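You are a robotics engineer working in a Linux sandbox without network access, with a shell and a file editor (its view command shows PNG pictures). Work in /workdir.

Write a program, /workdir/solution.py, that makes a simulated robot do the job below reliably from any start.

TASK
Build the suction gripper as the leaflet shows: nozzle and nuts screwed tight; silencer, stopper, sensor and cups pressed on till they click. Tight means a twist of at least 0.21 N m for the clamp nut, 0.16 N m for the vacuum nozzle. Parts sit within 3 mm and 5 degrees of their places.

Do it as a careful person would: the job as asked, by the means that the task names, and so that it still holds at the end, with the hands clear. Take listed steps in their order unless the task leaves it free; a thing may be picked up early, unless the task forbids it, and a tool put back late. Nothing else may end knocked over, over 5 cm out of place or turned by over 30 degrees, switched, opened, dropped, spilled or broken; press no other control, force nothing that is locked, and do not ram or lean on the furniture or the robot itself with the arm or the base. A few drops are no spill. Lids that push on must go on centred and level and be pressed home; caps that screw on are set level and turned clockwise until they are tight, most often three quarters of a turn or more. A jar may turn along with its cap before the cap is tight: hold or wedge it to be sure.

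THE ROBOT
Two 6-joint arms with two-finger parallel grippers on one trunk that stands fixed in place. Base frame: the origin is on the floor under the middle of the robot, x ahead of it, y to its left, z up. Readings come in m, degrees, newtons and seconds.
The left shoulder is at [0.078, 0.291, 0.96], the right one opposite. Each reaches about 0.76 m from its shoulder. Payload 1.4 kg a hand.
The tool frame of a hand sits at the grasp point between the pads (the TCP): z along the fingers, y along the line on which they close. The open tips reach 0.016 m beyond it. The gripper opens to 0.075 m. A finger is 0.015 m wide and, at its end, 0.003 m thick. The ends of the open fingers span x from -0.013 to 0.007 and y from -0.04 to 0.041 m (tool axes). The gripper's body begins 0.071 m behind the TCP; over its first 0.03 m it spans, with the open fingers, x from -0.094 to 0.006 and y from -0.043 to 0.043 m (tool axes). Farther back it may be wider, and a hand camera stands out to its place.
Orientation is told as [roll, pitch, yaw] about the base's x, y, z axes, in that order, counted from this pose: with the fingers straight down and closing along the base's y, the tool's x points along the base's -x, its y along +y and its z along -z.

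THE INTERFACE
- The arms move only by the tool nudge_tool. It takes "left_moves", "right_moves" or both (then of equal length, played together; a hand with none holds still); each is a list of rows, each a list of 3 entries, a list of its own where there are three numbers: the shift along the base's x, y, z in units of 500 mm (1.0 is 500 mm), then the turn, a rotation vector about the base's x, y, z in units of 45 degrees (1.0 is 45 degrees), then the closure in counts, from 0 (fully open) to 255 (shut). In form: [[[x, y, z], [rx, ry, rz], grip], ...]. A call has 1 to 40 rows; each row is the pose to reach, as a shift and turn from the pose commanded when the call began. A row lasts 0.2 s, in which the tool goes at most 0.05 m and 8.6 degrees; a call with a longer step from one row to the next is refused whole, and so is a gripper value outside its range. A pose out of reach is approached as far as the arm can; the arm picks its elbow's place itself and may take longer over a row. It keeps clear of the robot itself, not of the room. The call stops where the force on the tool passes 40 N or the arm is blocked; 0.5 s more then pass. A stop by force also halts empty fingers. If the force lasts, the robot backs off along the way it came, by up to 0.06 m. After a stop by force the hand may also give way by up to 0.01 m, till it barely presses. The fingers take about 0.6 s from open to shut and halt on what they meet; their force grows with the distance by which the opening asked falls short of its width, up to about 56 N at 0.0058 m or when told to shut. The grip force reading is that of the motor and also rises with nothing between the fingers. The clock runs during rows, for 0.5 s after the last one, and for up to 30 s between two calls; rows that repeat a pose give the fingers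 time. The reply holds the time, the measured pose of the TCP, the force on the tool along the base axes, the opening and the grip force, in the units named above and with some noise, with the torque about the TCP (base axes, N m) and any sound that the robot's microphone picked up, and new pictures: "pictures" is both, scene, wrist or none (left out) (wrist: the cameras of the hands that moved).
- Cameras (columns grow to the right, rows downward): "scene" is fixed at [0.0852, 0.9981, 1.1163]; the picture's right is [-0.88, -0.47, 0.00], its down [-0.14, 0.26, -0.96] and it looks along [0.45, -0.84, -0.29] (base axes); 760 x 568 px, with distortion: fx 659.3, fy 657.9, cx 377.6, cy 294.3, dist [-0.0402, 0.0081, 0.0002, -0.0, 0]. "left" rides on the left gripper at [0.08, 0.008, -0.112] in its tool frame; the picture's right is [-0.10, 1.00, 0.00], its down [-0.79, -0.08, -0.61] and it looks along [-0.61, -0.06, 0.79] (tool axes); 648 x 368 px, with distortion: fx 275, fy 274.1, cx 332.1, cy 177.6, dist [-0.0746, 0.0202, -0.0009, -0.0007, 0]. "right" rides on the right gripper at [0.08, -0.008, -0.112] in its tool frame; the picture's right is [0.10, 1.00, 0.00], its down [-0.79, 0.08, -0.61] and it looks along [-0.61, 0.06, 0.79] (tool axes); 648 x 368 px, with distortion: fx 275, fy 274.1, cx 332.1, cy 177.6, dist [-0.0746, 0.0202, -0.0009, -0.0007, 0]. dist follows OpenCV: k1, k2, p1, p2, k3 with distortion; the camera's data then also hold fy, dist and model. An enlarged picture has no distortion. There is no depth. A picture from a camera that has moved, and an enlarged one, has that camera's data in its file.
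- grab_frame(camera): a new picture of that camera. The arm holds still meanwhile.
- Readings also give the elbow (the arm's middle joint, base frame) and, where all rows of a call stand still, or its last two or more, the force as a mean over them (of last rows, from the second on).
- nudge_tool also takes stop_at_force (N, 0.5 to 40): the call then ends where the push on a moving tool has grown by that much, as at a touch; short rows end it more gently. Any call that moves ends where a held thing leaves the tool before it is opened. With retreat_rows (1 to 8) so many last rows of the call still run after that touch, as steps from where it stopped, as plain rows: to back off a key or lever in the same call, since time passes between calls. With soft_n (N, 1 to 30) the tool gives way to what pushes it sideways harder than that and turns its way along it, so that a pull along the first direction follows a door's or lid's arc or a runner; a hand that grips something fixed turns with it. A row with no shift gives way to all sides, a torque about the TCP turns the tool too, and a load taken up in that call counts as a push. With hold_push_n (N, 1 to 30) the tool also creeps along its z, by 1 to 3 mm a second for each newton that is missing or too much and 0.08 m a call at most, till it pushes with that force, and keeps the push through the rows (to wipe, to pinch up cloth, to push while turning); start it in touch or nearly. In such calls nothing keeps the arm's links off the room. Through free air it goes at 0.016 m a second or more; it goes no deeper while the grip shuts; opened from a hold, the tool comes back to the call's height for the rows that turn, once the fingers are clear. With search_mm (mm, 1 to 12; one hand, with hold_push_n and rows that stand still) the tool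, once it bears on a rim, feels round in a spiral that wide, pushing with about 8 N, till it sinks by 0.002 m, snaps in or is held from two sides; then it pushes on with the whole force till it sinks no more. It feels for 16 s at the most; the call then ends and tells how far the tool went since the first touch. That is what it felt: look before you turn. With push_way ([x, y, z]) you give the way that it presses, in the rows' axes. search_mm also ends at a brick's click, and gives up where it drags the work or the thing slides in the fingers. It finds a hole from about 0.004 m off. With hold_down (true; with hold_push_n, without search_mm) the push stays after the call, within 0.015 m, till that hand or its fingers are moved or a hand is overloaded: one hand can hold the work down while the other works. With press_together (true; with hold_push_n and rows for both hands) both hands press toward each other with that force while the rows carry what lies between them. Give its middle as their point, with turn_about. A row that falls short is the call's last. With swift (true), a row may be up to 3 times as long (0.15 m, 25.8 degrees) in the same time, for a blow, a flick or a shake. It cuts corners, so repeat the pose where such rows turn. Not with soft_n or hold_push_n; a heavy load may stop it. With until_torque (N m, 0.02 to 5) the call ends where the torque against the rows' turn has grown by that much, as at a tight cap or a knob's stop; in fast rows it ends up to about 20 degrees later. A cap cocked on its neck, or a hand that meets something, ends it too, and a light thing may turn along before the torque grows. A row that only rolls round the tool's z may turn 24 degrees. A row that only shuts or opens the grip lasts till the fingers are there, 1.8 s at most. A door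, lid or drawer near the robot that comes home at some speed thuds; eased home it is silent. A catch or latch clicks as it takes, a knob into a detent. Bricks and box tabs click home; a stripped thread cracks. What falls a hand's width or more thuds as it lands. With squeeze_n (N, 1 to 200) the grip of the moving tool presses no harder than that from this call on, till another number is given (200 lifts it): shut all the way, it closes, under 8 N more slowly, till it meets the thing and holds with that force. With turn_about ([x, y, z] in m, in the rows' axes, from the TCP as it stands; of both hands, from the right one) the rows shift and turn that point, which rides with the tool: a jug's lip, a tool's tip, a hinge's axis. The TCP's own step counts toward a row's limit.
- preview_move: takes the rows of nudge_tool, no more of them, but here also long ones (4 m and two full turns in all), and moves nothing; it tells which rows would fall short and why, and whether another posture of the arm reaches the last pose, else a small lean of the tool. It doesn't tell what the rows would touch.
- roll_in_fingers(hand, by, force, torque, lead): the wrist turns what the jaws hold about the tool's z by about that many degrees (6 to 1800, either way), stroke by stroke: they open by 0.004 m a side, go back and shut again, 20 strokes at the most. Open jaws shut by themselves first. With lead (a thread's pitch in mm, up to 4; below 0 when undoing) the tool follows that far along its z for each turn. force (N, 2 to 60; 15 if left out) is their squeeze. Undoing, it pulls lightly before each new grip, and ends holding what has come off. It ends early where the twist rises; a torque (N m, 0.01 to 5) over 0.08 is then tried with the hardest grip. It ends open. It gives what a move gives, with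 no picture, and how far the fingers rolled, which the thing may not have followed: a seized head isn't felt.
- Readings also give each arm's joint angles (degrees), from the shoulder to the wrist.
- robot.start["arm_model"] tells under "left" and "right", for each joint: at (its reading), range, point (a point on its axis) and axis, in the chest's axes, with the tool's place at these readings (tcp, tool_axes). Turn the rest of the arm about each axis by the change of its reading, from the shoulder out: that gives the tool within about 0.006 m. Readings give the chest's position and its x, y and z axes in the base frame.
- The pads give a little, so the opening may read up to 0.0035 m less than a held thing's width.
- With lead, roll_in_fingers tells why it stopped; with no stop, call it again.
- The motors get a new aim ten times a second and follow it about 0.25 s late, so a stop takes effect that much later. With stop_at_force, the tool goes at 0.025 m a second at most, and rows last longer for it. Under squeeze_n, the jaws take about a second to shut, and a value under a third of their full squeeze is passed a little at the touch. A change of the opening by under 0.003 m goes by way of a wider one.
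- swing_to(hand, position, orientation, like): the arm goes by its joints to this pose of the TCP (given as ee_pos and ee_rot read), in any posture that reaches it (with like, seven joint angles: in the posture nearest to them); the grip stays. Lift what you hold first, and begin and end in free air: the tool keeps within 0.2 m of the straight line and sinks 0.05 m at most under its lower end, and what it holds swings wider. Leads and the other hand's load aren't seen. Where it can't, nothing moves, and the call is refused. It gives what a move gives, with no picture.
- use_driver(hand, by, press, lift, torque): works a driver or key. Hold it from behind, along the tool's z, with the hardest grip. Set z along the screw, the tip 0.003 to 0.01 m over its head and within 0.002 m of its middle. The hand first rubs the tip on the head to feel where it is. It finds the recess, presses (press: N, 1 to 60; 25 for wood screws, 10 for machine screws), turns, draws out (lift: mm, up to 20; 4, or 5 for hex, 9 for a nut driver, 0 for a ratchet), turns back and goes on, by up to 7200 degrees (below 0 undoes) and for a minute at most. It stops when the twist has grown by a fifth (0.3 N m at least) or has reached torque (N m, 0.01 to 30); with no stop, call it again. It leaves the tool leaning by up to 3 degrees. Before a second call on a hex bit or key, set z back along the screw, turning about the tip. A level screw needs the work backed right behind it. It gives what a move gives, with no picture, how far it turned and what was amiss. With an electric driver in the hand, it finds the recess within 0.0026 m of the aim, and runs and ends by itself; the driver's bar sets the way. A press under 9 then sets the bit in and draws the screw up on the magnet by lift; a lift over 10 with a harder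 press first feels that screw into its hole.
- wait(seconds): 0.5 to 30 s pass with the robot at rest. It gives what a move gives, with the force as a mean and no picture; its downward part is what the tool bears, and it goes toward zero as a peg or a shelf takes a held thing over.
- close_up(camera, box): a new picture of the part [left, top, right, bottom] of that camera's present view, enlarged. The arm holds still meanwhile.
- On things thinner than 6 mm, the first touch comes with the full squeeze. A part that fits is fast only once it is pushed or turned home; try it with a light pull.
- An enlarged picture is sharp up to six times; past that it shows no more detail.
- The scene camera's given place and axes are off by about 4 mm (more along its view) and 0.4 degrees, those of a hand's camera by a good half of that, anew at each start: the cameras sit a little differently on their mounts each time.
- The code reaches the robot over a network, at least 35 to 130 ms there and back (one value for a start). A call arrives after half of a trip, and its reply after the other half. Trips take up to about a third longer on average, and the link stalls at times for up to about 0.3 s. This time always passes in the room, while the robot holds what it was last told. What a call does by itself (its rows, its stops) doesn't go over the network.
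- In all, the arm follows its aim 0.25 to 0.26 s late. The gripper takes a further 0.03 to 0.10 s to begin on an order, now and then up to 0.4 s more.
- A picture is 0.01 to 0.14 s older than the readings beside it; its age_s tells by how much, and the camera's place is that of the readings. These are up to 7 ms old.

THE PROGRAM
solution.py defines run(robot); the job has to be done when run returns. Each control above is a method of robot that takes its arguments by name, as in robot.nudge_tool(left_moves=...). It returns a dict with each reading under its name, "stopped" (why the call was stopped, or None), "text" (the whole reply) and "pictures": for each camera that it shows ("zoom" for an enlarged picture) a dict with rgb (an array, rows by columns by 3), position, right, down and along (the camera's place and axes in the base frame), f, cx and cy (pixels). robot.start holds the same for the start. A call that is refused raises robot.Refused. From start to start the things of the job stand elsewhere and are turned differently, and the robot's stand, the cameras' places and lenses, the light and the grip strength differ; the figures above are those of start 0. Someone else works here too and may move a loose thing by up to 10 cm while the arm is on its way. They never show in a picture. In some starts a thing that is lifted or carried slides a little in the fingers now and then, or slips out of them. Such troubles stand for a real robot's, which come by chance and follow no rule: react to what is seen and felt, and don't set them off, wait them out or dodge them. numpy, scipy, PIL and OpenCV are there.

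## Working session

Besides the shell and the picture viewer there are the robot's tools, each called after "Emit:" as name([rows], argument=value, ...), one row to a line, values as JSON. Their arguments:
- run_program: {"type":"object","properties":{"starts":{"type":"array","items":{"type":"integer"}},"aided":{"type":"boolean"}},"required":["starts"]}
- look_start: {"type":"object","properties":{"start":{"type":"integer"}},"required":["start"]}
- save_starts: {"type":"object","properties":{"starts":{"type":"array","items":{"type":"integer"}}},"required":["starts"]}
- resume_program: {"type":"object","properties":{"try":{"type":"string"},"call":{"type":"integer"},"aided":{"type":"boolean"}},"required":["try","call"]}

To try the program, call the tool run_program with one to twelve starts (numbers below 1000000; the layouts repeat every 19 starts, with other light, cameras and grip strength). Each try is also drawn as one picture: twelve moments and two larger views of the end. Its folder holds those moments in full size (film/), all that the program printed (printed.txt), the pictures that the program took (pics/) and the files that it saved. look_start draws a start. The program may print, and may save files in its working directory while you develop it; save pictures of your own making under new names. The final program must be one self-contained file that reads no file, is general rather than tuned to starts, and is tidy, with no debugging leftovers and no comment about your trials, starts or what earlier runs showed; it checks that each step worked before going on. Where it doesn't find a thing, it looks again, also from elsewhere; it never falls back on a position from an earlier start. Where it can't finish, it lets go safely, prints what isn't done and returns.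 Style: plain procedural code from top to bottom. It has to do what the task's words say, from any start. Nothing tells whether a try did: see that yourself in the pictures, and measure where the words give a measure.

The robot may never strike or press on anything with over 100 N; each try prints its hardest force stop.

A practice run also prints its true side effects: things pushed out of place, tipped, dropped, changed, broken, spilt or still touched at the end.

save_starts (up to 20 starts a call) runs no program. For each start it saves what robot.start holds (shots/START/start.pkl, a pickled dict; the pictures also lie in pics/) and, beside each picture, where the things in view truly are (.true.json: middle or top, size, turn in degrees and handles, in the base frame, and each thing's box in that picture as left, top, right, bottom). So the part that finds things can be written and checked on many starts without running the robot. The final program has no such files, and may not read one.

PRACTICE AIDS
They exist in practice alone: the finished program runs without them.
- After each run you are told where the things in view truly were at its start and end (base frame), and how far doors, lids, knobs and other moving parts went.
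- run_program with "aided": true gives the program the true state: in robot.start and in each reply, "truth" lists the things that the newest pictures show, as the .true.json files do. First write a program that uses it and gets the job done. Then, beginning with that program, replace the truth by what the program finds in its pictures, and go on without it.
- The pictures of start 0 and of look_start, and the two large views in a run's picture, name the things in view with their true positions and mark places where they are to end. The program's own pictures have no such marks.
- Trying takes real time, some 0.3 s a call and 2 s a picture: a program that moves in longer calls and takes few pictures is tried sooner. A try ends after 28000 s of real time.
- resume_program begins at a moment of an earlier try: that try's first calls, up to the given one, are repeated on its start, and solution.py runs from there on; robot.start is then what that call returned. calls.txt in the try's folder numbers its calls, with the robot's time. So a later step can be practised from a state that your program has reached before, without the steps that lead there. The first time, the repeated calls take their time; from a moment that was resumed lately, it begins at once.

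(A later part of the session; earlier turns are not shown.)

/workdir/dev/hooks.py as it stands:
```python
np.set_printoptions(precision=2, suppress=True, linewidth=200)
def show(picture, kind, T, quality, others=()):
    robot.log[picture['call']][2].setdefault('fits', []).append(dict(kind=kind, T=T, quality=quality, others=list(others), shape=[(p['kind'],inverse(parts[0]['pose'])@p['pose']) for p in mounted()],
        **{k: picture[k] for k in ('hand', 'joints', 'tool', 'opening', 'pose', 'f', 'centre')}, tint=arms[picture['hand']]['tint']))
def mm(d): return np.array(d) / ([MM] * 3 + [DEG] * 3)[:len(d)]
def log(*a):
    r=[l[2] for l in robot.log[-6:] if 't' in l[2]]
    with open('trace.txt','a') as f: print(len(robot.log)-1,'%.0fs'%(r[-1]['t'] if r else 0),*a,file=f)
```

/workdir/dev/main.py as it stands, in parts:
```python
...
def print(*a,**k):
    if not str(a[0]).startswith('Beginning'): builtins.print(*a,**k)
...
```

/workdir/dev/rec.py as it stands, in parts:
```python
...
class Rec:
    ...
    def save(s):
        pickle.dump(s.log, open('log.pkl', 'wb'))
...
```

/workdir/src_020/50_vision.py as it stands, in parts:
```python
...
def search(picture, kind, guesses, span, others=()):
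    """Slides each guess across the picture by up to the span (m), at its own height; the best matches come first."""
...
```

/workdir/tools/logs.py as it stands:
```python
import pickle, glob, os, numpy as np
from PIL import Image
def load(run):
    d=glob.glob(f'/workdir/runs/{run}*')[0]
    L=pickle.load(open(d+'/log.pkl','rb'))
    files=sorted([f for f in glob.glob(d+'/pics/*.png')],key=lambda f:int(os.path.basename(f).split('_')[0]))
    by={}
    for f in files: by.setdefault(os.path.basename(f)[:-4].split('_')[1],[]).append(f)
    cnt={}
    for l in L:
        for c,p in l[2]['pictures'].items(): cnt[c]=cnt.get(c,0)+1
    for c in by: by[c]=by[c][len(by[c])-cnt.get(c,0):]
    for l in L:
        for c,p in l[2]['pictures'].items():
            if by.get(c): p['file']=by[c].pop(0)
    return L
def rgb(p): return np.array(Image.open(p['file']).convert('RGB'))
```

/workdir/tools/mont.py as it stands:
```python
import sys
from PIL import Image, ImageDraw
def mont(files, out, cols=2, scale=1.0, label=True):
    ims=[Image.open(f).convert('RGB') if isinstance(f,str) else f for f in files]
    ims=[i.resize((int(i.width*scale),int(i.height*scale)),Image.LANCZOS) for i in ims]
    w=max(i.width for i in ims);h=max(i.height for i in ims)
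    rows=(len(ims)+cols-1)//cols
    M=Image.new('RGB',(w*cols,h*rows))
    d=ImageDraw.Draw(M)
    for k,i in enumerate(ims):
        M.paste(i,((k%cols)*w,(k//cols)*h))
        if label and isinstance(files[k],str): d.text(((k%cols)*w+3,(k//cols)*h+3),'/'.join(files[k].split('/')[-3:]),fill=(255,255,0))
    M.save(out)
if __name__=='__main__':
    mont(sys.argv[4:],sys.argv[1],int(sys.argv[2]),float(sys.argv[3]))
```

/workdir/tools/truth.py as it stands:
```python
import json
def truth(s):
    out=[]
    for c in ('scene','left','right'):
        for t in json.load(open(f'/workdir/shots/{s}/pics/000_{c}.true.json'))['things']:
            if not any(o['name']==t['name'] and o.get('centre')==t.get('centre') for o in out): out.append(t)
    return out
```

```bash
cd /workdir; cat tools/see.py; sed -n 1,200p tools/env.py; awk 'NR>=1199 && NR<=1210' runs/020_start20/calls.txt | cut -c1-160
```

```text
# see.py run call,call,... [cols] [scale]
exec(open('/workdir/tools/env.py').read())
a=sys.argv[1:]; cols=int(a[2]) if len(a)>2 else 2; k=float(a[3]) if len(a)>3 else 1
L=load_log(a[0]); ims=[]
for i in map(int,a[1].split(',')):
    l=L[i]; F=l[2].get('fits')
    if F:
        for f in F:
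            if f.get('shape'): SHAPES['assembly']=SHAPES['hub']+[dict(p,frame=T@p['frame']) for kk,T in f['shape'] for p in SHAPES[kk]]
        ims.append(overlay(pic_of_fit(l,F[0]),[(f['kind'],f['T']) for f in F[-2:]],k,'%d '%i+' '.join('%s %.2f'%(f['kind'],f['quality']) for f in F[-2:]),F[-1]['others']))
    else: ims.append(Image.fromarray(cv2.resize(read_rgb(l[2]['pictures']['zoom']),None,fx=k,fy=k)))
mont(ims,'/tmp/m.png',cols)
import os; os.environ['OMP_NUM_THREADS']=os.environ['OPENBLAS_NUM_THREADS']='1'
import sys,types,time; sys.path[:0]=['/workdir/tools','/workdir/dev']
from logs import load as load_log, rgb as read_rgb, pickle, glob, Image
from mont import mont
from truth import truth
for f in sorted(glob.glob('/workdir/src/*.py'))+['/workdir/dev/hooks.py']: exec(compile(open(f).read(),f,'exec'))
KIND={'hub plate':'hub','long arm':'long','short arm':'short','clamp nut':'nut','suction cup':'cup','vacuum nozzle':'nozzle','silencer':'silencer','sheet sensor':'sensor','blanking stopper':'stopper'}
def true_pose(t):
    k=KIND[t['name']]; T=flat_pose(*t['centre'][:2],yaw=t['yaw']*DEG)
    return k,T@pose([{'hub':.0065,'long':-.047,'short':-.032}.get(k,0),0,0])
def setup(L):
    global robot
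    st=dict(L[0][2]); st['pictures']={c:dict(p,rgb=read_rgb(p)) for c,p in st['pictures'].items()}
    robot=types.SimpleNamespace(start=st,log=[[0,0,{}]],note=lambda **k:0)
    for h in HANDS: arms[h]=new_arm(); balance_white(h)
def pic_at(L,i):
    for j in range(i,-1,-1):
        if 'left_ee_pos' in L[j][2]: take_readings(L[j][2]); break
    h=L[i][1]['camera'];p=L[i][2]['pictures']['zoom']
    return develop(h,dict(p,rgb=read_rgb(p)),arms[h]['joints'],arms[h]['opening'])
def pic_of_fit(l,f):
    im=read_rgb(l[2]['pictures']['zoom']); p={k:f[k] for k in ('hand','joints','tool','opening','pose','f','centre')}
    p.update(rgb=im,image=16*np.sqrt(cv2.GaussianBlur(im.astype('f4'),(0,0),.7)+4),tone=tones(im)-f['tint'],call=0); p['mask']=hand_mask(p); return p
def overlay(pic,things,k=1,text='',others=(),mask=False):
    im=cv2.resize((255*(pic['rgb']/255.)**.75).astype('u1'),None,fx=k,fy=k,interpolation=cv2.INTER_AREA if k<1 else cv2.INTER_CUBIC)
    for kind,T in things:
        for u in (visible_edges(pic,kind,T,others)[1]+.5)*k-.5: cv2.circle(im,tuple(np.rint(u).astype(int)),0 if kind=='hub' or k<.9 else 1,(0,255,255),-1)
    if mask: cv2.drawContours(im,[(c*k).astype('i4') for c in cv2.findContours(pic['mask'],0,2)[0]],-1,(255,0,255))
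    cv2.putText(im,text,(3,12),0,.45,(255,255,255),3);cv2.putText(im,text,(3,12),0,.45,(0,0,160))
    return Image.fromarray(im)
def log(*a): print(*a)
def checkpoint(n): pass
def load_state(run,name):
    a,p,b,s,lens,st=pickle.load(open(glob.glob(f'/workdir/runs/{run}*')[0]+f'/state_{name}.pkl','rb'))
    for x,y in zip(STEPS,st): x.update(part=y['part'],done=y['done'])
    arms.update(a); parts[:]=p; bench.update(b); sightings[:]=s
    if 'relief' in b: bench['room']=b['room']*MM; bench['relief']=b['relief']*MM
    relocate(parts[0],parts[0]['pose'])
COL=dict(hub=(255,255,255),long=(60,90,255),short=(0,200,0),nut=(0,0,0),cup=(255,128,0),nozzle=(0,255,255),silencer=(160,120,0),sensor=(255,255,0),stopper=(255,0,0))
def map_image(text=''):
    im=np.repeat(np.clip(bench['room']*6000,0,150)[...,None],3,2).astype('u1'); im[cells_of(bench['fixtures'])]=(255,0,255)
    for k,T in standing(): im[cells_of(apply(T,FINE[k]))]=COL[k]
    im=np.ascontiguousarray(im[::-1,::-1][40:,100:-100]); cv2.putText(im,text,(3,22),0,.8,(255,255,255),2); return Image.fromarray(im)
1199 2179.4 s close_up
1200 2182.3 s nudge_tool
1201 2184.3 s nudge_tool
1202 2188.7 s nudge_tool
1203 2189.9 s nudge_tool
1204 2191.1 s nudge_tool
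1205 2193.2 s nudge_tool
1206 2195.0 s nudge_tool
1207 2197.2 s nudge_tool
1208 2197.3 s close_up
1209 2198.8 s close_up
1210 2202.1 s nudge_tool
```

```bash
cd /workdir; python3 tools/see.py 020_start20 1199,1208,1211,1215 2 1; cp /tmp/m.png /tmp/m1.png; sed -n 1,75p src/20_models.py
```

```text
# ---------------------------------------------------------------- the parts' shapes (mm)

def solid(colour, profile, at=(0, 0), half=(0, 0), yaw=0.0, creases=()):
    """A profile of (radius, height) swept round a point, line or rectangle; creases are its rings that show as lines."""
    profile = np.array(profile, float) * MM
    hx, hy = np.array(half) * MM
    corners = np.array([[hx, hy], [-hx, hy], [-hx, -hy], [hx, -hy], [hx, hy]])
    steps = int(np.clip(profile[:, 0].max() / MM * 1.3, 4, 18))
    core, out = [], []
    for k in range(4):
        for a in (k + (np.arange(steps) + 0.5) / steps) * np.pi / 2:
            core.append(corners[k])
            out.append([np.cos(a), np.sin(a)])
        n = int(norm(corners[k + 1] - corners[k]) / (2 * MM))
        for s in (np.arange(n) + 0.5) / max(n, 1):
            core.append(corners[k] + s * (corners[k + 1] - corners[k]))
            out.append([np.cos((k + 1) * np.pi / 2), np.sin((k + 1) * np.pi / 2)])
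    pad = ((0, 0), (0, 1))
    return dict(colour=colour, profile=profile, half=np.array([hx, hy]), creases=creases,
                frame=flat_pose(at[0] * MM, at[1] * MM, 0, yaw), core=np.pad(core, pad), out=np.pad(out, pad))


def ring(colour, radius, height, at=(0, 0)):
    """A circle on a flat face: a hole's mouth or the edge of a painted mark."""
    return solid(colour, [(radius, height)], at, creases=(0,))


PLATE, ARM_THICK, PIN_STEP = 12.0, 14.0, 17.0
RING_Y = 37.0
STUDS = [(-58, 34, 145), (-58, -34, -145), (58, 34, 35), (58, -34, -35)]
POST = {"long": 94.5, "short": 64.5}


def hub_shape():
    shape = [solid("white", [(0.1, 0), (0.1, PLATE)], half=(67.45, 53.45)),
             solid("steel", [(5, PLATE), (5, 21.5), (3.7, 22.8)]),
             ring("red", 14.5, PLATE, (0, RING_Y)), ring("white", 10.4, PLATE, (0, RING_Y)),
             ring("yellow", 14.5, PLATE, (0, -RING_Y)), ring("white", 10.4, PLATE, (0, -RING_Y))]
    for (x, y, yaw), leg in zip(STUDS, (52, 52, 36, 36)):
        way = np.array([np.cos(yaw * DEG), np.sin(yaw * DEG)])
        shape += [solid("white", [(14.55, 0), (14.55, PLATE)], (x, y) + way * leg / 2, (leg / 2, 0), yaw * DEG),
                  solid("steel", [(4, PLATE), (4, 36.8), (2.7, 38.1)], (x, y)),
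                  solid("steel", [(3, PLATE), (3, 18.9), (1.7, 20.2)], (x, y) + way * PIN_STEP)]
    return shape


def arm_shape(colour, post):
    return [solid(colour, [(12.75, 0), (12.75, ARM_THICK)], (post / 2, 0), (post / 2, 0)),
            ring("any", 4.7, ARM_THICK), ring("any", 3.6, ARM_THICK, (PIN_STEP, 0)),
            solid("brass", [(7.4, ARM_THICK), (7.4, 29), (6.4, 30), (4, 30), (4, 38.8), (2.7, 40.1)], (post, 0))]


SHAPES = {
    "hub": hub_shape(),
    "assembly": hub_shape(),
    "long": arm_shape("blue", POST["long"]),
    "short": arm_shape("green", POST["short"]),
    "nut": [solid("black", [(8, 0), (8, 5), (13.7, 5), (13.7, 14.9)], creases=(3,)), ring("any", 4.55, 14.9)],
    "nozzle": [solid("steel", [(11, 0), (11, 5), (13.6, 5), (13.6, 16.6), (11, 16.6), (11, 24.8), (10, 25.8), (4, 25.8),
                               (4, 32.8), (2.8, 34)], creases=(3, 6, 9))],
    "silencer": [solid("brass", [(9.4, 0), (9.4, 8.5), (9, 9), (8, 22.9), (6.5, 25.1)], creases=(4,))],
    "stopper": [solid("red", [(4, 0), (5, 1), (5, 10), (9, 10), (9, 22.6), (7.5, 24.1)], creases=(5,))],
    "sensor": [solid("steel", [(6, 0), (7, 1), (7, 10), (9.45, 10), (9.45, 46)]),
               solid("yellow", [(9, 46), (9, 57), (8, 58)], creases=(0, 2))],
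    "cup": [solid("orange", [(9, 0), (9, 11), (16, 13.5), (16, 15.4), (11, 19), (20, 25), (20, 26)], creases=(6,))],
}


def inside(part, points, margin):
    """Which points (in the solid's own frame) lie more than the margin deep in it."""
    r, z = part["profile"].T
    gap = np.abs(points[..., :2]) - part["half"]
    away = norm(np.maximum(gap, 0)) + np.minimum(gap.max(-1), 0)
```

View /tmp/m1.png

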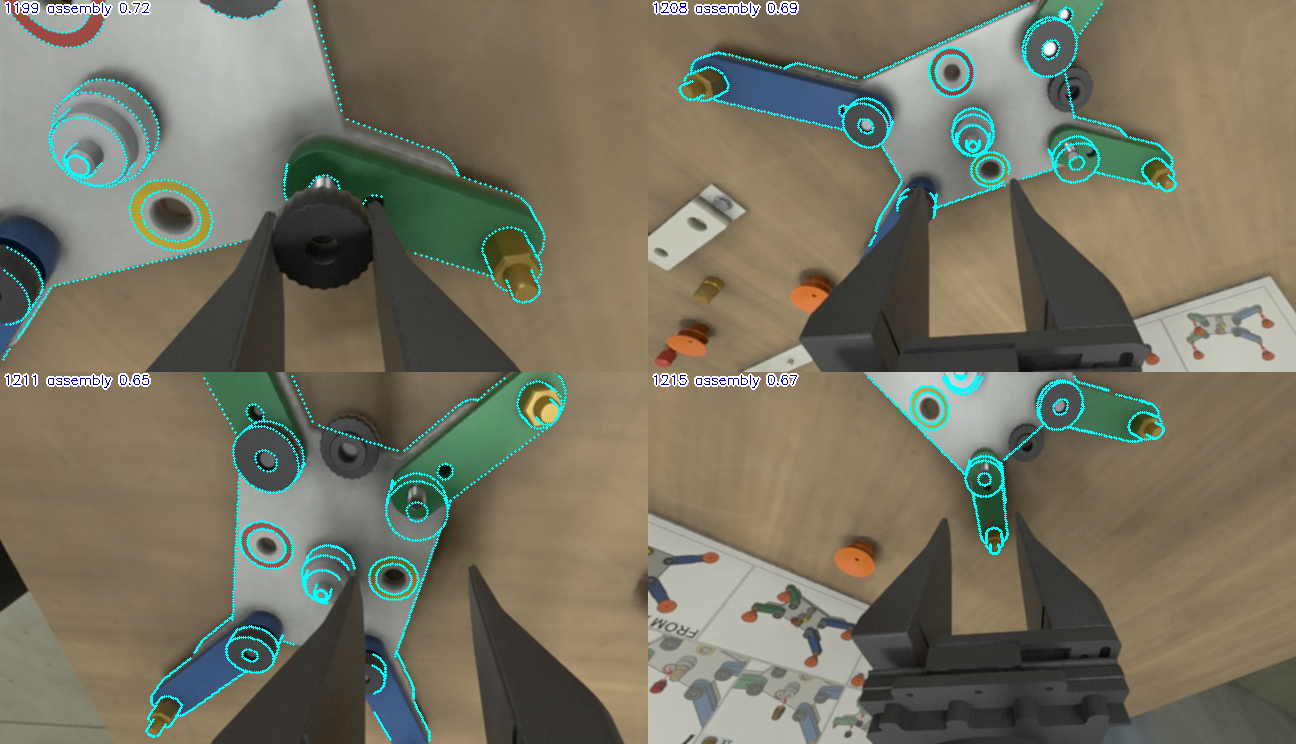

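```bash
cd /workdir; cat > tools/ins.py <<'EOF'
# ins.py runprefix kind : heights read during set_on
import sys,glob,re
for r in sorted(glob.glob('/workdir/runs/%s*'%sys.argv[1])):
    kind=None;seq=[];out=[]
    for l in open(r+'/trace.txt'):
        w=l.split()
        if len(w)<3: continue
        if w[2]=='pick': kind=w[3];seq=[]
        elif w[2]=='from': seq.append('|')
        elif w[2]=='at':
            v=[float(x) for x in re.findall(r'-?\d+\.\d*(?:e[+-]\d+)?',l.split('[')[1])]
            s='%.1f'%v[2]
            if not seq or seq[-1]!=s: seq.append(s)
            last=v
        elif (w[2]=='inspect' and w[3]==kind or w[2]=='TROUBLE') and seq:
            if kind in sys.argv[2].split(','): print(r[-2:],w[0],kind,' '.join(seq)[:150],'xy %.1f %.1f'%tuple(last[:2]),'->',' '.join(w[4:5]) if w[2]=='inspect' else 'TROUBLE', l.split('[')[1].split()[2] if w[2]=='inspect' else '')
            seq=[]
EOF
python3 tools/ins.py 020 nut,nozzle | sort -k3,3 -s
```

```text
20 205 nozzle | 15.7 5.0 6.1 xy 0.2 0.3 -> 0.69 6.45
22 167 nozzle | 16.4 6.8 6.2 xy 0.5 0.2 -> 0.76 6.43
23 292 nozzle | 15.1 5.7 5.8 xy 0.4 -0.3 -> 0.74 6.57
26 277 nozzle | 14.4 5.1 5.6 xy 0.4 -0.2 -> 0.75 6.51
27 173 nozzle | 14.6 5.3 5.8 xy -0.2 0.6 -> 0.70 6.38
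28 179 nozzle | 15.6 8.9 5.0 xy 1.0 -0.6 -> 0.77 6.35
29 237 nozzle | 15.8 5.1 5.3 xy 0.3 0.0 -> 0.70 6.5
30 268 nozzle | 16.1 5.5 6.0 xy 0.5 -0.0 -> 0.72 6.46
31 212 nozzle | 15.6 4.9 4.0 xy 0.9 -0.0 -> 0.11 6.74
33 186 nozzle | 15.8 6.1 6.4 xy 0.3 -0.1 -> 0.77 6.21
35 248 nozzle | 14.7 4.7 5.6 xy 0.8 0.7 -> 0.72 6.21
36 222 nozzle | 14.6 5.0 5.3 xy 0.4 0.9 -> 0.72 6.24
20 681 nut | 17.1 6.2 6.7 xy 0.2 -0.0 -> 0.88 7.97
20 850 nut | 14.7 7.6 5.2 xy 0.5 -1.4 -> 0.94 7.01
20 1016 nut | 17.0 6.2 6.7 xy 0.1 -0.7 -> 0.94 7.8
20 1209 nut | 15.9 8.3 9.1 8.7 xy 0.1 0.6 -> 0.06 7.73
23 638 nut | 15.9 8.8 6.3 xy 0.3 0.1 -> 0.87 8.06
23 802 nut | 16.1 5.7 6.0 xy 1.2 -0.4 -> 0.93 7.51
23 993 nut | 15.8 6.3 6.7 xy 0.6 -1.2 -> 0.96 7.38
23 1180 nut | 15.6 6.9 7.0 xy -0.2 0.2 -> 0.94 7.71
26 588 nut | 15.3 4.8 5.5 xy 0.9 -0.1 -> 0.91 7.73
26 792 nut | 15.4 5.9 6.7 xy 0.5 -0.3 -> 0.94 7.47
26 993 nut | 17.0 9.5 9.7 9.3 8.1 xy 1.1 -0.4 -> 0.94 7.73
26 1206 nut | 16.5 8.3 5.5 xy 1.3 -0.4 -> 0.96 8.02
27 552 nut | 15.6 6.5 7.1 xy -0.1 -0.0 -> 0.94 8.2
27 721 nut | 16.6 6.1 6.5 xy 0.7 0.1 -> 0.92 6.69
27 883 nut | 15.3 8.1 5.2 xy 0.5 0.4 -> 0.92 7.42
27 1049 nut | 16.2 6.8 7.0 xy 0.3 -0.2 -> 0.93 8.27
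28 595 nut | 16.5 6.4 7.1 xy 0.3 0.4 -> 0.94 7.93
28 770 nut | 16.4 8.2 5.0 xy 1.2 -0.7 -> 0.95 7.17
28 931 nut | 17.1 7.7 8.5 xy -0.2 0.4 -> 0.00 7.5
28 1039 nut | 15.2 9.2 5.8 xy 1.5 -0.3 -> 0.86 8.17
29 531 nut | 15.5 5.6 6.5 xy 0.4 -0.1 -> 0.89 7.46
29 714 nut | 15.6 6.3 6.7 xy 0.1 -0.4 -> 0.93 7.03
29 887 nut | 16.4 8.8 6.0 xy 0.7 -0.2 -> 0.95 7.51
29 1081 nut | 15.8 7.8 8.4 xy -0.8 0.0 -> 0.08 7.7
29 1152 nut | 16.1 9.3 10.0 9.6 9.5 9.4 xy -0.9 0.3 -> 0.46 7.78
30 551 nut | 15.7 7.6 8.5 xy -0.3 0.3 -> 0.88 7.97
30 731 nut | 15.8 5.7 6.4 xy 0.7 0.3 -> 0.95 7.75
30 935 nut | 15.8 6.2 6.7 xy -0.2 -0.5 -> 0.91 8.78
30 1105 nut | 17.4 6.4 7.3 xy 0.3 0.0 -> 0.92 8.19
33 717 nut | 18.4 9.1 6.4 xy 0.7 0.1 -> 0.89 7.74
33 883 nut | 15.6 5.4 5.6 xy 1.4 0.5 -> 0.94 7.71
33 1095 nut | 16.5 12.8 6.8 7.3 xy -1.4 -2.5 -> 0.12 8.39
33 1168 nut | 15.9 8.8 6.2 xy 1.3 -0.4 -> 0.94 7.72
35 701 nut | 15.2 5.7 6.7 xy 0.3 -0.4 -> 0.94 7.39
35 865 nut | 15.2 5.7 6.3 xy 0.6 -0.1 -> 0.84 7.8
35 1040 nut | 16.0 6.0 6.4 xy 0.7 0.1 -> 0.94 8.28
35 1193 nut | 15.0 6.3 7.5 xy 0.5 0.1 -> 0.94 7.85
36 555 nut | 16.3 8.3 5.8 xy 1.1 0.0 -> 0.84 8.16
36 720 nut | 16.0 6.3 7.0 xy 0.3 -0.4 -> 0.87 8.03
36 892 nut | 16.8 6.6 6.9 xy -0.3 -0.1 -> 0.95 6.72
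36 1049 nut | 16.0 5.7 5.8 xy 0.2 -0.7 -> 0.94 7.49
```

```bash
cd /workdir; awk '$1>=1045 && $1<=1072' runs/020_start33/trace.txt | cut -c1-110; python3 tools/see.py 020_start31 189,201,211 3 0.66; cp /tmp/m.png /tmp/m1.png; python3 tools/see.py 020_start33 1062,1072,1094 3 0.66; python3 -c "
from PIL import Image
a=Image.open('/tmp/m1.png');b=Image.open('/tmp/m.png');c=Image.new('RGB',(max(a.width,b.width),a.height+b.height));c.paste(a,(0,0));c.paste(b,(0,a.height));c.save('/tmp/m1.png')"
```

```text
1045 1924s   seen nut 0.83 [ 2.04  0.46 -0.28  0.04 -0.01  4.65]
1047 1926s   seen nut 0.79 [-1.32  1.67 -0.34  0.06 -0.   -5.35]
1056 1940s   width 26.5 [ 0.06 -1.16 -0.07 -0.01 -0.2  -0.04]
1058 1944s   seen assembly 0.71 [-0.94  0.56  0.44 -0.05  0.03 -0.14]
1059 1944s   in hand 0.70 [ -8.77  -0.04   1.93   0.22 -27.35   0.29]
1062 1952s   in hand 0.68 [ 0.11  0.21 -0.49  0.06 -0.51  0.12]
1063 1952s   aim 0.53 [-0.08 -1.85  0.09  0.01 -0.04 -0.58]
1072 1964s   aim 0.55 [ 0.47  0.73  0.07  0.01 -0.04 -0.02]
```

View /tmp/m1.png

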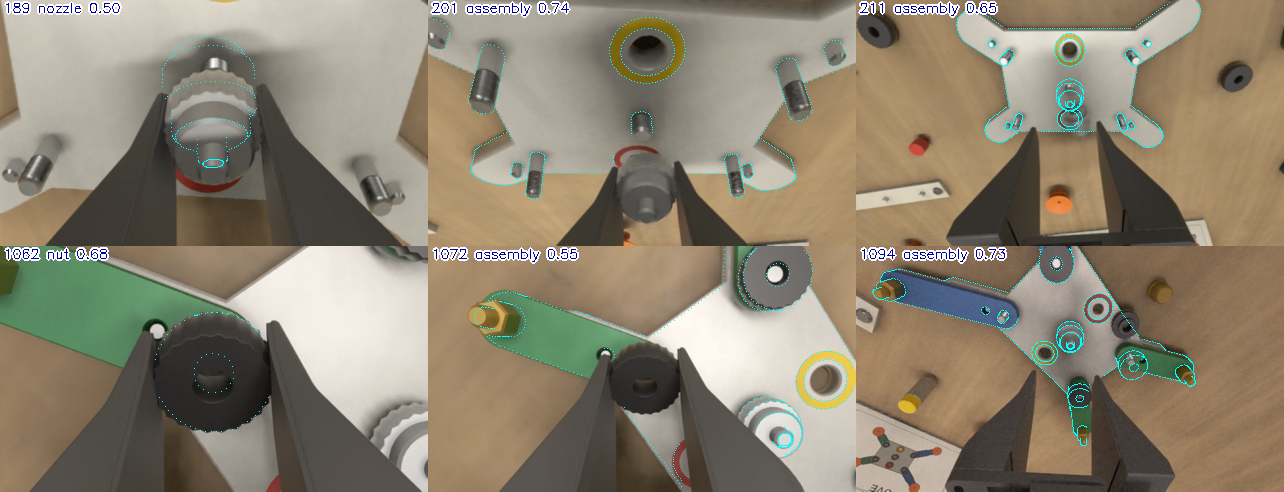

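```bash
cd /workdir; cat > tools/slips.py <<'EOF'
import sys,glob,re,numpy as np
Q={}
for r in sorted(glob.glob('/workdir/runs/%s*'%sys.argv[1])):
    kind=None
    for l in open(r+'/trace.txt'):
        w=l.split()
        if len(w)<4: continue
        if w[2]=='pick': kind=w[3]; lean=re.search(r"'lean': (-?\d+)",l).group(1); n=0
        elif w[2]=='in':
            v=np.array([float(x) for x in re.findall(r'-?\d+\.\d*(?:e[+-]\d+)?',l.split('[')[1])]); q=float(w[4]); n+=1
            Q.setdefault(kind,[]).append(q)
            if q<0.6 or np.abs(v[:3]).max()>3.5 or np.abs(v[3:]).max()>5: print(r[-2:],w[0],kind,'lean',lean,'#%d'%n,q,v.round(1).tolist())
for k,q in Q.items(): print(k,len(q),np.percentile(q,[5,25,50,75]).round(2))
EOF
python3 tools/slips.py 020; cat src/50_vision.py | sed -n 95,228p
```

```text
20 154 nozzle lean 44 #1 0.58 [0.0, 0.2, 0.2, 0.0, -0.0, -0.1]
20 176 nozzle lean 21 #2 0.53 [-0.1, -0.0, 0.3, 0.0, 0.4, -0.1]
22 148 nozzle lean 0 #1 0.57 [0.5, 0.3, -0.3, 0.1, 0.2, -0.0]
22 311 long lean 28 #1 0.41 [-1.1, 0.3, 0.2, 0.0, 1.0, 0.1]
22 329 long lean 0 #1 0.55 [1.1, -0.1, 0.4, 0.0, 0.7, 0.5]
22 332 long lean 0 #2 0.57 [-0.3, -0.2, 0.0, -0.0, -0.9, -0.1]
22 475 long lean 0 #10 0.58 [0.2, -0.0, 0.1, 0.0, 0.0, -0.0]
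22 489 long lean 0 #11 0.58 [0.2, 0.2, -0.2, 0.0, 0.1, -0.1]
22 509 long lean 0 #1 0.55 [0.6, -0.0, -0.3, 0.0, -0.0, 0.4]
22 512 long lean 0 #2 0.51 [0.0, -0.2, -0.3, 0.0, -0.8, -0.1]
22 529 long lean 0 #3 0.56 [0.2, -0.1, -0.2, 0.0, -0.2, 0.1]
22 544 long lean 0 #4 0.54 [-0.2, -0.0, 0.0, 0.0, -0.0, -0.0]
22 563 long lean 0 #5 0.56 [-0.1, -0.1, -0.1, -0.0, -0.2, 0.1]
22 596 long lean 0 #7 0.58 [-0.1, -0.1, 0.1, 0.0, 0.1, 0.1]
22 614 long lean 0 #8 0.57 [-0.0, 0.0, -0.2, 0.0, -0.3, -0.0]
22 628 long lean 0 #9 0.58 [-0.1, -0.0, 0.0, 0.0, 0.1, 0.0]
22 648 long lean 0 #10 0.57 [0.2, 0.0, 0.0, 0.0, -0.1, -0.0]
22 668 long lean 0 #11 0.52 [-0.1, 0.1, -0.0, 0.1, 0.2, -0.1]
22 689 long lean 0 #1 0.59 [0.6, -0.1, -2.1, 0.1, -1.1, 0.7]
22 692 long lean 0 #2 0.54 [-0.1, -0.1, 0.1, 0.0, -0.4, -0.2]
22 700 long lean 0 #3 0.55 [-0.1, -0.0, 0.0, 0.0, 0.0, 0.0]
22 723 long lean 0 #4 0.54 [-0.4, -0.1, 0.4, 0.0, 0.3, 0.1]
22 746 long lean 0 #5 0.54 [0.0, -0.1, 0.2, 0.0, -0.0, 0.1]
22 763 long lean 0 #6 0.55 [0.1, -0.0, 0.2, 0.0, -0.3, -0.0]
22 789 long lean 0 #7 0.55 [-0.2, -0.1, -0.1, 0.0, 0.0, 0.0]
22 808 long lean 0 #8 0.52 [-0.2, 0.1, 0.0, 0.0, 0.1, -0.0]
22 829 long lean 0 #9 0.53 [0.2, -0.0, -0.0, 0.0, -0.1, 0.0]
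22 840 long lean 0 #10 0.55 [-0.2, -0.0, 0.1, -0.0, 0.0, 0.0]
22 858 long lean 0 #11 0.53 [0.3, 0.1, -0.2, 0.0, -0.0, -0.1]
22 877 long lean 0 #1 0.58 [-0.1, -0.1, -0.4, 0.0, 0.1, 0.4]
22 910 long lean 0 #3 0.59 [0.2, -0.2, -0.1, -0.0, -0.2, 0.1]
22 936 long lean 0 #4 0.58 [-0.0, -0.1, 0.1, 0.0, -0.1, 0.0]
22 951 long lean 0 #5 0.57 [-0.2, -0.0, -0.2, 0.0, 0.0, 0.0]
22 965 long lean 0 #6 0.58 [0.1, 0.1, -0.1, 0.1, 0.0, -0.0]
22 1023 long lean 0 #8 0.55 [-0.3, 0.0, 0.2, -0.0, 0.3, 0.0]
22 1045 long lean 0 #9 0.56 [0.0, -0.1, -0.1, 0.0, -0.5, 0.0]
22 1062 long lean 0 #10 0.57 [-0.0, 0.0, 0.2, 0.0, 0.2, -0.0]
22 1096 long lean 0 #11 0.54 [-0.2, 0.2, -0.1, 0.1, 0.1, -0.2]
22 1115 long lean 0 #1 0.54 [0.3, -0.0, 0.4, 0.0, 0.6, 0.1]
22 1118 long lean 0 #2 0.55 [-0.1, -0.3, -0.4, -0.0, -1.0, -0.0]
22 1138 long lean 0 #3 0.59 [0.7, 0.0, -0.4, 0.0, -0.5, 0.1]
22 1241 long lean 0 #8 0.57 [-0.2, 0.1, -0.2, 0.0, 0.1, -0.1]
22 1261 long lean 0 #1 0.55 [0.0, 0.0, -0.3, 0.0, 0.4, 0.3]
22 1264 long lean 0 #2 0.53 [0.1, -0.2, -0.3, -0.0, -1.0, -0.1]
22 1276 long lean 0 #3 0.56 [0.4, -0.0, -0.6, 0.0, -0.4, 0.0]
22 1301 long lean 0 #4 0.59 [0.2, -0.1, -0.1, 0.0, -0.1, 0.1]
22 1323 long lean 0 #5 0.57 [-0.0, -0.0, 0.0, 0.0, -0.1, 0.0]
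22 1344 long lean 0 #6 0.57 [-0.0, -0.0, -0.0, 0.0, 0.1, 0.0]
22 1359 long lean 0 #7 0.58 [-0.0, 0.0, -0.1, 0.0, 0.1, 0.0]
22 1379 long lean 0 #8 0.56 [-0.1, 0.0, 0.2, 0.0, -0.2, 0.0]
22 1389 long lean 0 #9 0.59 [0.1, -0.1, -0.2, 0.0, -0.1, 0.0]
22 1409 long lean 0 #10 0.57 [0.3, 0.0, -0.0, 0.0, -0.3, 0.0]
22 1432 long lean 0 #11 0.56 [0.2, 0.1, -0.3, 0.1, -0.0, -0.1]
22 1454 long lean 0 #1 0.57 [0.8, -0.0, -2.4, 0.2, -1.3, 0.4]
22 1457 long lean 0 #2 0.56 [-0.1, -0.3, 0.5, -0.0, 0.1, 0.0]
22 1475 long lean 0 #3 0.55 [-0.3, 0.0, 0.3, 0.0, -0.0, -0.0]
22 1484 long lean 0 #4 0.53 [0.0, -0.1, -0.0, 0.0, -0.1, 0.1]
22 1494 long lean 0 #5 0.53 [-0.0, 0.0, 0.2, 0.0, 0.0, -0.0]
22 1508 long lean 0 #6 0.53 [-0.2, 0.0, -0.1, 0.1, -0.0, 0.0]
22 1534 long lean 0 #7 0.54 [-0.0, 0.0, 0.1, 0.0, -0.0, -0.0]
22 1550 long lean 0 #8 0.53 [0.0, -0.0, 0.1, 0.0, -0.1, 0.0]
22 1566 long lean 0 #9 0.54 [-0.0, -0.0, 0.0, 0.0, 0.0, 0.0]
22 1577 long lean 0 #10 0.52 [-0.2, 0.2, -0.0, 0.0, 0.1, -0.1]
22 1603 long lean 0 #11 0.53 [0.6, 0.0, -0.0, 0.0, -0.1, 0.0]
22 1622 long lean 0 #1 0.53 [-0.2, -0.0, -0.1, 0.0, 0.2, 0.2]
22 1625 long lean 0 #2 0.57 [0.4, -0.1, -0.7, 0.0, -1.3, -0.2]
22 1642 long lean 0 #3 0.58 [0.1, -0.2, -0.1, -0.0, -0.1, 0.2]
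22 1677 long lean 0 #5 0.58 [0.1, -0.0, 0.2, 0.0, 0.1, 0.0]
22 1709 long lean 0 #7 0.56 [-0.1, 0.0, 0.1, 0.0, 0.1, -0.0]
22 1726 long lean 0 #8 0.59 [-0.2, 0.0, -0.1, 0.0, -0.2, 0.0]
22 1741 long lean 0 #9 0.58 [-0.1, -0.1, -0.0, 0.0, 0.1, 0.1]
22 1767 long lean 0 #10 0.58 [-0.1, -0.0, -0.1, 0.0, -0.1, 0.0]
22 1784 long lean 0 #11 0.55 [0.2, 0.2, 0.1, 0.0, 0.1, -0.1]
22 1804 long lean 0 #1 0.53 [0.2, -0.1, -0.1, 0.0, 0.2, 0.4]
22 1807 long lean 0 #2 0.5 [-0.2, -0.2, -0.0, -0.0, -0.5, 0.0]
22 1820 long lean 0 #3 0.54 [0.1, -0.0, -0.1, 0.0, -0.2, 0.0]
22 1836 long lean 0 #4 0.58 [0.7, -0.0, -0.6, -0.0, -0.4, 0.0]
22 1855 long lean 0 #5 0.57 [-0.0, 0.0, -0.4, 0.0, -0.2, 0.0]
22 1876 long lean 0 #6 0.58 [0.1, 0.0, 0.1, 0.0, 0.0, -0.0]
22 1893 long lean 0 #7 0.59 [-0.1, 0.1, 0.0, 0.0, 0.0, -0.0]
22 1908 long lean 0 #8 0.58 [0.1, -0.0, -0.1, 0.0, -0.0, 0.0]
22 1917 long lean 0 #9 0.57 [-0.1, -0.1, -0.1, 0.0, -0.2, 0.0]
22 1942 long lean 0 #10 0.59 [-0.1, -0.0, 0.0, 0.0, -0.1, -0.0]
22 1967 long lean 0 #11 0.54 [0.1, 0.1, -0.1, 0.1, -0.0, -0.0]
22 1988 long lean 0 #1 0.55 [2.0, -0.1, -1.8, 0.1, -0.6, 0.4]
22 1991 long lean 0 #2 0.54 [-0.3, -0.1, 0.2, 0.0, -0.5, -0.2]
22 2002 long lean 0 #3 0.59 [-0.2, -0.2, 0.2, -0.0, 0.1, 0.1]
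22 2021 long lean 0 #4 0.57 [-0.0, -0.0, -0.1, 0.0, -0.2, 0.0]
22 2062 long lean 0 #6 0.56 [-0.2, 0.1, 0.0, 0.0, 0.1, -0.1]
22 2094 long lean 0 #8 0.57 [-0.2, -0.1, -0.1, 0.0, 0.1, 0.0]
22 2129 long lean 0 #10 0.57 [-0.0, 0.0, -0.0, 0.0, -0.0, -0.0]
22 2160 long lean 0 #11 0.55 [0.0, 0.1, -0.1, 0.0, -0.0, -0.1]
22 2182 long lean 0 #1 0.54 [1.3, -0.1, 0.3, 0.0, 0.3, 0.2]
22 2185 long lean 0 #2 0.53 [0.0, -0.2, -0.0, -0.0, -0.3, -0.1]
22 2193 long lean 0 #3 0.59 [0.4, -0.1, -0.4, -0.0, -0.6, 0.1]
22 2220 long lean 0 #4 0.59 [0.5, 0.0, -0.6, -0.0, -0.4, -0.0]
22 2356 long lean 0 #11 0.59 [-0.1, 0.1, -0.2, 0.0, -0.1, -0.1]
22 2378 long lean 0 #1 0.54 [1.4, -0.2, 0.1, 0.0, 0.6, 0.3]
22 2381 long lean 0 #2 0.54 [0.1, -0.1, -0.2, 0.0, -0.8, -0.1]
22 2404 long lean 0 #3 0.58 [0.5, -0.0, -0.4, 0.0, -0.4, -0.0]
22 2421 long lean 0 #4 0.58 [0.5, -0.1, -0.6, -0.0, -0.6, 0.1]
22 2450 long lean 0 #6 0.56 [0.1, -0.0, -0.0, 0.0, -0.1, 0.0]
22 2495 long lean 0 #8 0.56 [0.0, 0.0, 0.0, 0.0, -0.0, -0.0]
22 2520 long lean 0 #9 0.57 [-0.1, 0.1, -0.0, 0.0, -0.1, -0.1]
22 2562 long lean 0 #11 0.55 [0.0, 0.1, -0.2, 0.0, -0.4, -0.1]
26 210 nozzle lean 28 #1 0.56 [-0.5, 0.2, 0.4, 0.2, -0.4, -0.3]
26 235 nozzle lean 0 #1 0.5 [-0.3, 0.3, 0.0, 0.2, 0.5, -0.0]
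26 256 nozzle lean 0 #1 0.57 [-0.1, 0.0, -0.1, 0.0, 0.1, -0.0]
26 259 nozzle lean 0 #2 0.57 [0.0, -0.0, -0.1, 0.0, -0.1, -0.0]
27 1210 silencer lean 28 #1 0.65 [-2.4, -0.6, 5.0, 0.2, 1.7, -0.6]
28 512 short lean 0 #1 0.59 [0.7, 0.2, 0.2, -0.1, 0.0, 0.4]
29 199 nozzle lean 0 #1 0.49 [-0.2, 0.1, 0.4, 0.0, 0.2, 0.0]
29 222 nozzle lean 0 #2 0.57 [0.2, -0.0, -0.3, 0.1, -0.1, 0.0]
30 170 long lean 0 #1 0.7 [3.6, 0.0, 0.3, -0.2, 0.9, -0.3]
30 194 nozzle lean 28 #1 0.49 [-0.8, 0.2, 1.1, 0.1, -0.2, -0.2]
30 197 nozzle lean 28 #2 0.49 [0.3, 0.1, 1.0, 0.0, 0.6, -0.1]
30 226 nozzle lean 28 #3 0.51 [-0.3, 0.0, 0.2, 0.0, 0.5, -0.1]
30 245 nozzle lean 28 #1 0.47 [1.1, 0.2, 1.0, 0.0, -0.1, -0.1]
30 248 nozzle lean 28 #2 0.47 [-0.3, 0.1, 0.3, 0.0, -0.1, -0.0]
31 186 nozzle lean 0 #1 0.41 [3.1, 0.5, 0.1, -0.1, -4.2, -0.0]
31 189 nozzle lean 0 #2 0.5 [8.3, -1.2, 4.3, 0.1, 32.3, -0.1]
33 166 nozzle lean 0 #1 0.55 [0.0, 0.1, -0.3, 0.0, 0.0, 0.0]
33 1059 nut lean 0 #1 0.7 [-8.8, -0.0, 1.9, 0.2, -27.4, 0.3]
35 1333 silencer lean 14 #1 0.59 [-0.7, 0.3, 0.8, 0.0, -0.6, -0.0]
36 200 nozzle lean 28 #1 0.46 [-0.1, 0.1, 0.3, 0.0, -0.0, -0.1]
36 203 nozzle lean 28 #2 0.42 [-0.2, 0.0, 0.3, 0.0, 0.2, -0.0]
36 1186 silencer lean 14 #1 0.5 [0.8, 0.2, 0.5, 0.3, -0.2, -0.3]
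36 1189 silencer lean 14 #2 0.5 [-0.3, -0.1, 0.4, 0.2, 0.0, -0.2]
36 1266 sensor lean 14 #1 0.52 [-0.1, 0.2, 0.4, -0.4, 0.2, 0.4]
36 1269 sensor lean 14 #2 0.27 [0.6, -0.1, 0.2, 0.1, 1.0, -0.1]
36 1274 sensor lean 14 #3 0.45 [-0.2, -0.1, 0.1, 0.1, -0.3, -0.1]
36 1295 sensor lean 14 #1 0.52 [-0.2, 0.0, 0.6, 0.1, 0.1, -0.1]
36 1298 sensor lean 14 #2 0.29 [0.2, -0.1, 0.3, 0.1, 0.8, -0.1]
36 1303 sensor lean 14 #3 0.44 [-0.3, 0.0, 0.1, -0.0, -0.2, 0.0]
36 1321 sensor lean 14 #1 0.56 [-0.0, -0.0, 0.6, 0.0, 0.1, -0.0]
36 1324 sensor lean 14 #2 0.3 [0.1, -0.1, 0.3, 0.1, 0.6, -0.2]
nozzle 34 [0.45 0.5  0.57 0.64]
long 209 [0.53 0.56 0.6  0.69]
short 55 [0.62 0.66 0.7  0.74]
nut 88 [0.74 0.86 0.89 0.92]
silencer 12 [0.5  0.6  0.65 0.68]
stopper 9 [0.68 0.75 0.75 0.76]
sensor 13 [0.28 0.44 0.52 0.67]
cup 30 [0.71 0.79 0.82 0.89]
        distortion = np.polyval([lens["dist"][1], lens["dist"][0], 1], min(slope @ slope, 2))
        middle = np.clip(slope * distortion * lens["f"] + [lens["cx"], lens["cy"]], half, whole - half)
    reply = robot.close_up(camera=hand, box=np.rint(np.r_[middle - half, middle + half]).astype(int).tolist())
    return develop(hand, reply["pictures"]["zoom"], arm["joints"], arm["opening"])


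# ---------------------------------------------------------------- fitting shapes to pictures

def fingertip_outline(opening):
    rows = []
    for side in (-1, 1):
        for a, b, out, count in (((7.3, 2.9, 12.5), (7.8, 7.0, -11.5), (0, side, 0), 24), ((7.3, 0.3, 15.1), (7.3, 1.9, 15.3), (1, 0, 1), 12)):
            a, b = finger_point(*a, side, opening), finger_point(*b, side, opening)
            rows += [[a + (b - a) * s, unit(b - a), out] for s in np.linspace(0, 1, count)]
    return np.array(rows), np.array(["black"] * len(rows))


def visible_edges(picture, kind, T, others=()):
    """A part's edge points that the picture should show: place on the part, pixel, outward normal and colour."""
    eye = picture["pose"][:3, 3]
    rows, colours = fingertip_outline(picture["opening"]) if kind == "fingers" else outline(kind, apply(inverse(T), eye))
    points = apply(T, rows[:, 0])
    uv = project(picture, points)
    keep = in_frame(picture, uv)
    if kind != "fingers":
        label = picture["mask"][uv[keep, 1].astype(int), uv[keep, 0].astype(int)]
        between = np.abs(apply(inverse(picture["tool"]), points[keep])[:, 1]) < picture["opening"] / 2 - 0.5 * MM
        keep[keep] = (label == 0) | ((label == 1) & between & (picture["opening"] > 0.012))
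        keep[keep] = ~hidden(points[keep], eye, [(kind, T), *others])
    along, out = (project(picture, points + 1e-4 * rows[:, k] @ T[:3, :3].T) - uv for k in (1, 2))
    normals = unit(along)[:, ::-1] * [1, -1]
    normals *= np.where((out * normals).sum(1) < 0, -1, 1)[:, None]
    return rows[keep, 0], uv[keep], normals[keep], colours[keep]


def nearest_edges(picture, uv, normals, colours, reach):
    """For each edge point the offset along its normal to the likeliest edge in the picture, and how much to trust it."""
    step = max(0.5, reach / 16)
    offsets = np.arange(-reach - 4 * step - 2, reach + 2.01 * step, step)
    line = uv[:, None] + normals[:, None] * offsets[:, None]
    aside = (normals[:, ::-1] * [1.5, -1.5])[:, None]
    values = sum(sample(picture["image"], line + k * aside) for k in (-1, 0, 1)) / 3
    slope = np.pad(norm(values[:, 2:] - values[:, :-2]) / (2 * step), ((0, 0), (1, 1)), mode="edge")
    tone = sample(picture["tone"], line - 2.5 * normals[:, None])
    fits = np.zeros(slope.shape)
    for colour in set(colours):
        fits[colours == colour] = likeness(tone[colours == colour], colour)
    peak = (slope >= np.roll(slope, 1, 1)) & (slope > np.roll(slope, -1, 1)) & (np.abs(offsets) <= reach)
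    score = peak * slope / (slope + 8) * (0.35 + fits) * np.exp(-(offsets / reach) ** 2)
    i, j = np.arange(len(uv)), np.clip(score.argmax(1), 1, len(offsets) - 2)
    a, b, c = slope[i, j - 1], slope[i, j], slope[i, j + 1]
    offset = offsets[j] + step / 2 * np.clip((c - a) / (2 * b - a - c + 1e-6), -1, 1)
    return offset, peak[i, j] * ramp(b, 2, 6) * (0.4 + 0.6 * fits[i, j])


def pixel_size(picture, T):
    return max(apply(inverse(picture["pose"]), T[:3, 3])[2], 0.02) / picture["f"]


def refine(picture, kind, T, prior, spread, axes=np.eye(3), others=(), slack=1.5 * MM):
    """Draws a pose onto the picture's edges, within the spread (along the axes) of the prior. Also gives the share of edges met.
    Blur may make the whole outline swell a little, which must not be taken for nearness."""
    basis, pixel = np.kron(np.eye(2), axes), pixel_size(picture, T)
    stiffness, swell = np.diag(np.full(7, (pixel / (0.15 * MM)) ** 2)), 0.0
    stiffness[:6, :6] = basis @ np.diag(np.asarray(spread) ** -2.0) @ basis.T
    rough = max(0.55, ROUGHNESS.get(kind, 0.1 * MM) / pixel)
    for reach in np.geomspace(np.clip(slack / pixel, 6, 24), 2.5, 6):
        points, uv, normals, colours = visible_edges(picture, kind, T, others)
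        if len(uv) < 25:
            return T, 0.0
        offset, trust = nearest_edges(picture, uv, normals, colours, reach + rough)
        goal = uv + normals * offset[:, None]
        scale = max(rough, reach / 4)
        for _ in range(3):
            world = apply(T, points)
            miss = ((goal - project(picture, world)) * normals).sum(1) - swell
            x = apply(inverse(picture["pose"]), world)
            pull = np.c_[normals, -(normals * x[:, :2]).sum(1) / x[:, 2]] * picture["f"] / x[:, 2:] @ picture["pose"][:3, :3].T
            J = np.c_[pull, np.cross(world - T[:3, 3], pull), np.ones(len(uv))]
            weight = trust / (1 + (miss / (2 * scale)) ** 2) ** 2 / (2 * scale) ** 2
            weight *= np.where(np.abs(points[:, 2]) < 0.1 * MM, 0.3, 1) * min(1, 100 / len(uv))
            step = np.linalg.solve(J.T * weight @ J + stiffness, J.T @ (weight * miss) + stiffness @ np.r_[difference(prior, T), -swell])
            T, swell = nudged(T, step[:6]), swell + step[6]
    return T, (trust * ramp(np.abs(miss), 2.5 * rough, 1.5 * rough)).sum() / (len(uv) + 5)


def middle_of(kind):
    return np.array([POST.get(kind, 0) * MM / 2, 0, SHAPES[kind][0]["profile"][-1, 1] * 0.6])


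def search(picture, kind, guesses, span, others=()):
    """Slides each guess across the picture by up to the span (m), at its own height; the best matches come first."""
    shrink = int(np.clip(round((2.0 if kind == "assembly" else 0.9) * MM / pixel_size(picture, guesses[0])), 1, 6))
    image, tone = (cv2.resize(picture[key], None, fx=1 / shrink, fy=1 / shrink, interpolation=cv2.INTER_AREA) for key in ("image", "tone"))
    gx, gy = cv2.Sobel(image, -1, 1, 0) / 8, cv2.Sobel(image, -1, 0, 1) / 8
    xx, xy, yy = (gx * gx).sum(2), (gx * gy).sum(2), (gy * gy).sum(2)
    m = int(min(span / pixel_size(picture, guesses[0]) / shrink, 70)) + 1
    maps, fits, found = {}, {}, []
    for T in guesses:
        _, uv, normals, colours = visible_edges(picture, kind, T, others)
        every = len(uv) // 250 + 1
        cells = np.rint((uv + 0.5) / shrink - 0.5).astype(int)
        headings = np.rint(np.arctan2(normals[:, 1], normals[:, 0]) * 10 / np.pi).astype(int) % 20
        total = np.zeros((2 * m + 1, 2 * m + 1), np.float32)
        for (x, y), heading, colour in zip(cells[::every], headings[::every], colours[::every]):
            if (heading, colour) not in maps:
                c, s = np.cos(heading * np.pi / 10), np.sin(heading * np.pi / 10)
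                if colour not in fits:
                    fits[colour] = likeness(tone, colour).astype(np.float32)
                within = cv2.warpAffine(fits[colour], np.array([[1, 0, 1.5 * c], [0, 1, 1.5 * s]]), tone.shape[1::-1])
                edge = ((c * c * xx + 2 * c * s * xy + s * s * yy) / (xx + yy + 10)) ** 2
                maps[heading, colour] = np.pad((edge * (0.3 + 0.7 * within)).astype(np.float32), (m, m + 2))
            total += maps[heading, colour][y:y + 2 * m + 1, x:x + 2 * m + 1]
        y, x = np.unravel_index(total.argmax(), total.shape)
        middle = T[:3, 3] if kind == "fingers" else apply(T, middle_of(kind))
        moved = on_level(picture, project(picture, middle) + np.array([x - m, y - m]) * shrink, middle[2])
        found.append((total.max() / (len(cells[::every]) + 15), shifted(T, moved - middle)))
    return [T for _, T in sorted(found, key=lambda item: -item[0])]


def on_level(picture, uv, height):
    """Where the ray through a pixel meets a level plane."""
    ray = picture["pose"][:3, :3] @ np.r_[(uv - picture["centre"]) / picture["f"], 1]
    eye = picture["pose"][:3, 3]
    return eye + ray * (height - eye[2]) / min(ray[2], -0.02)


def locate(picture, kind, guesses, span, height=2 * MM, tilt=1 * DEG, others=(), tries=2):
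    """The pose, near one of the guesses, of a part that rests at about their height and tilt, and how well it fits."""
    spread = [0.02, 0.02, height, tilt, tilt, 10 * DEG]
    starts = search(picture, kind, guesses, span, others)[:tries] + guesses[:1]
    fitted = [refine(picture, kind, T, T, spread, others=others, slack=2.5 * MM) for T in starts]
    show(picture, kind, *max(fitted, key=lambda item: item[1]), others)  #dbg
    return max(fitted, key=lambda item: item[1])
```

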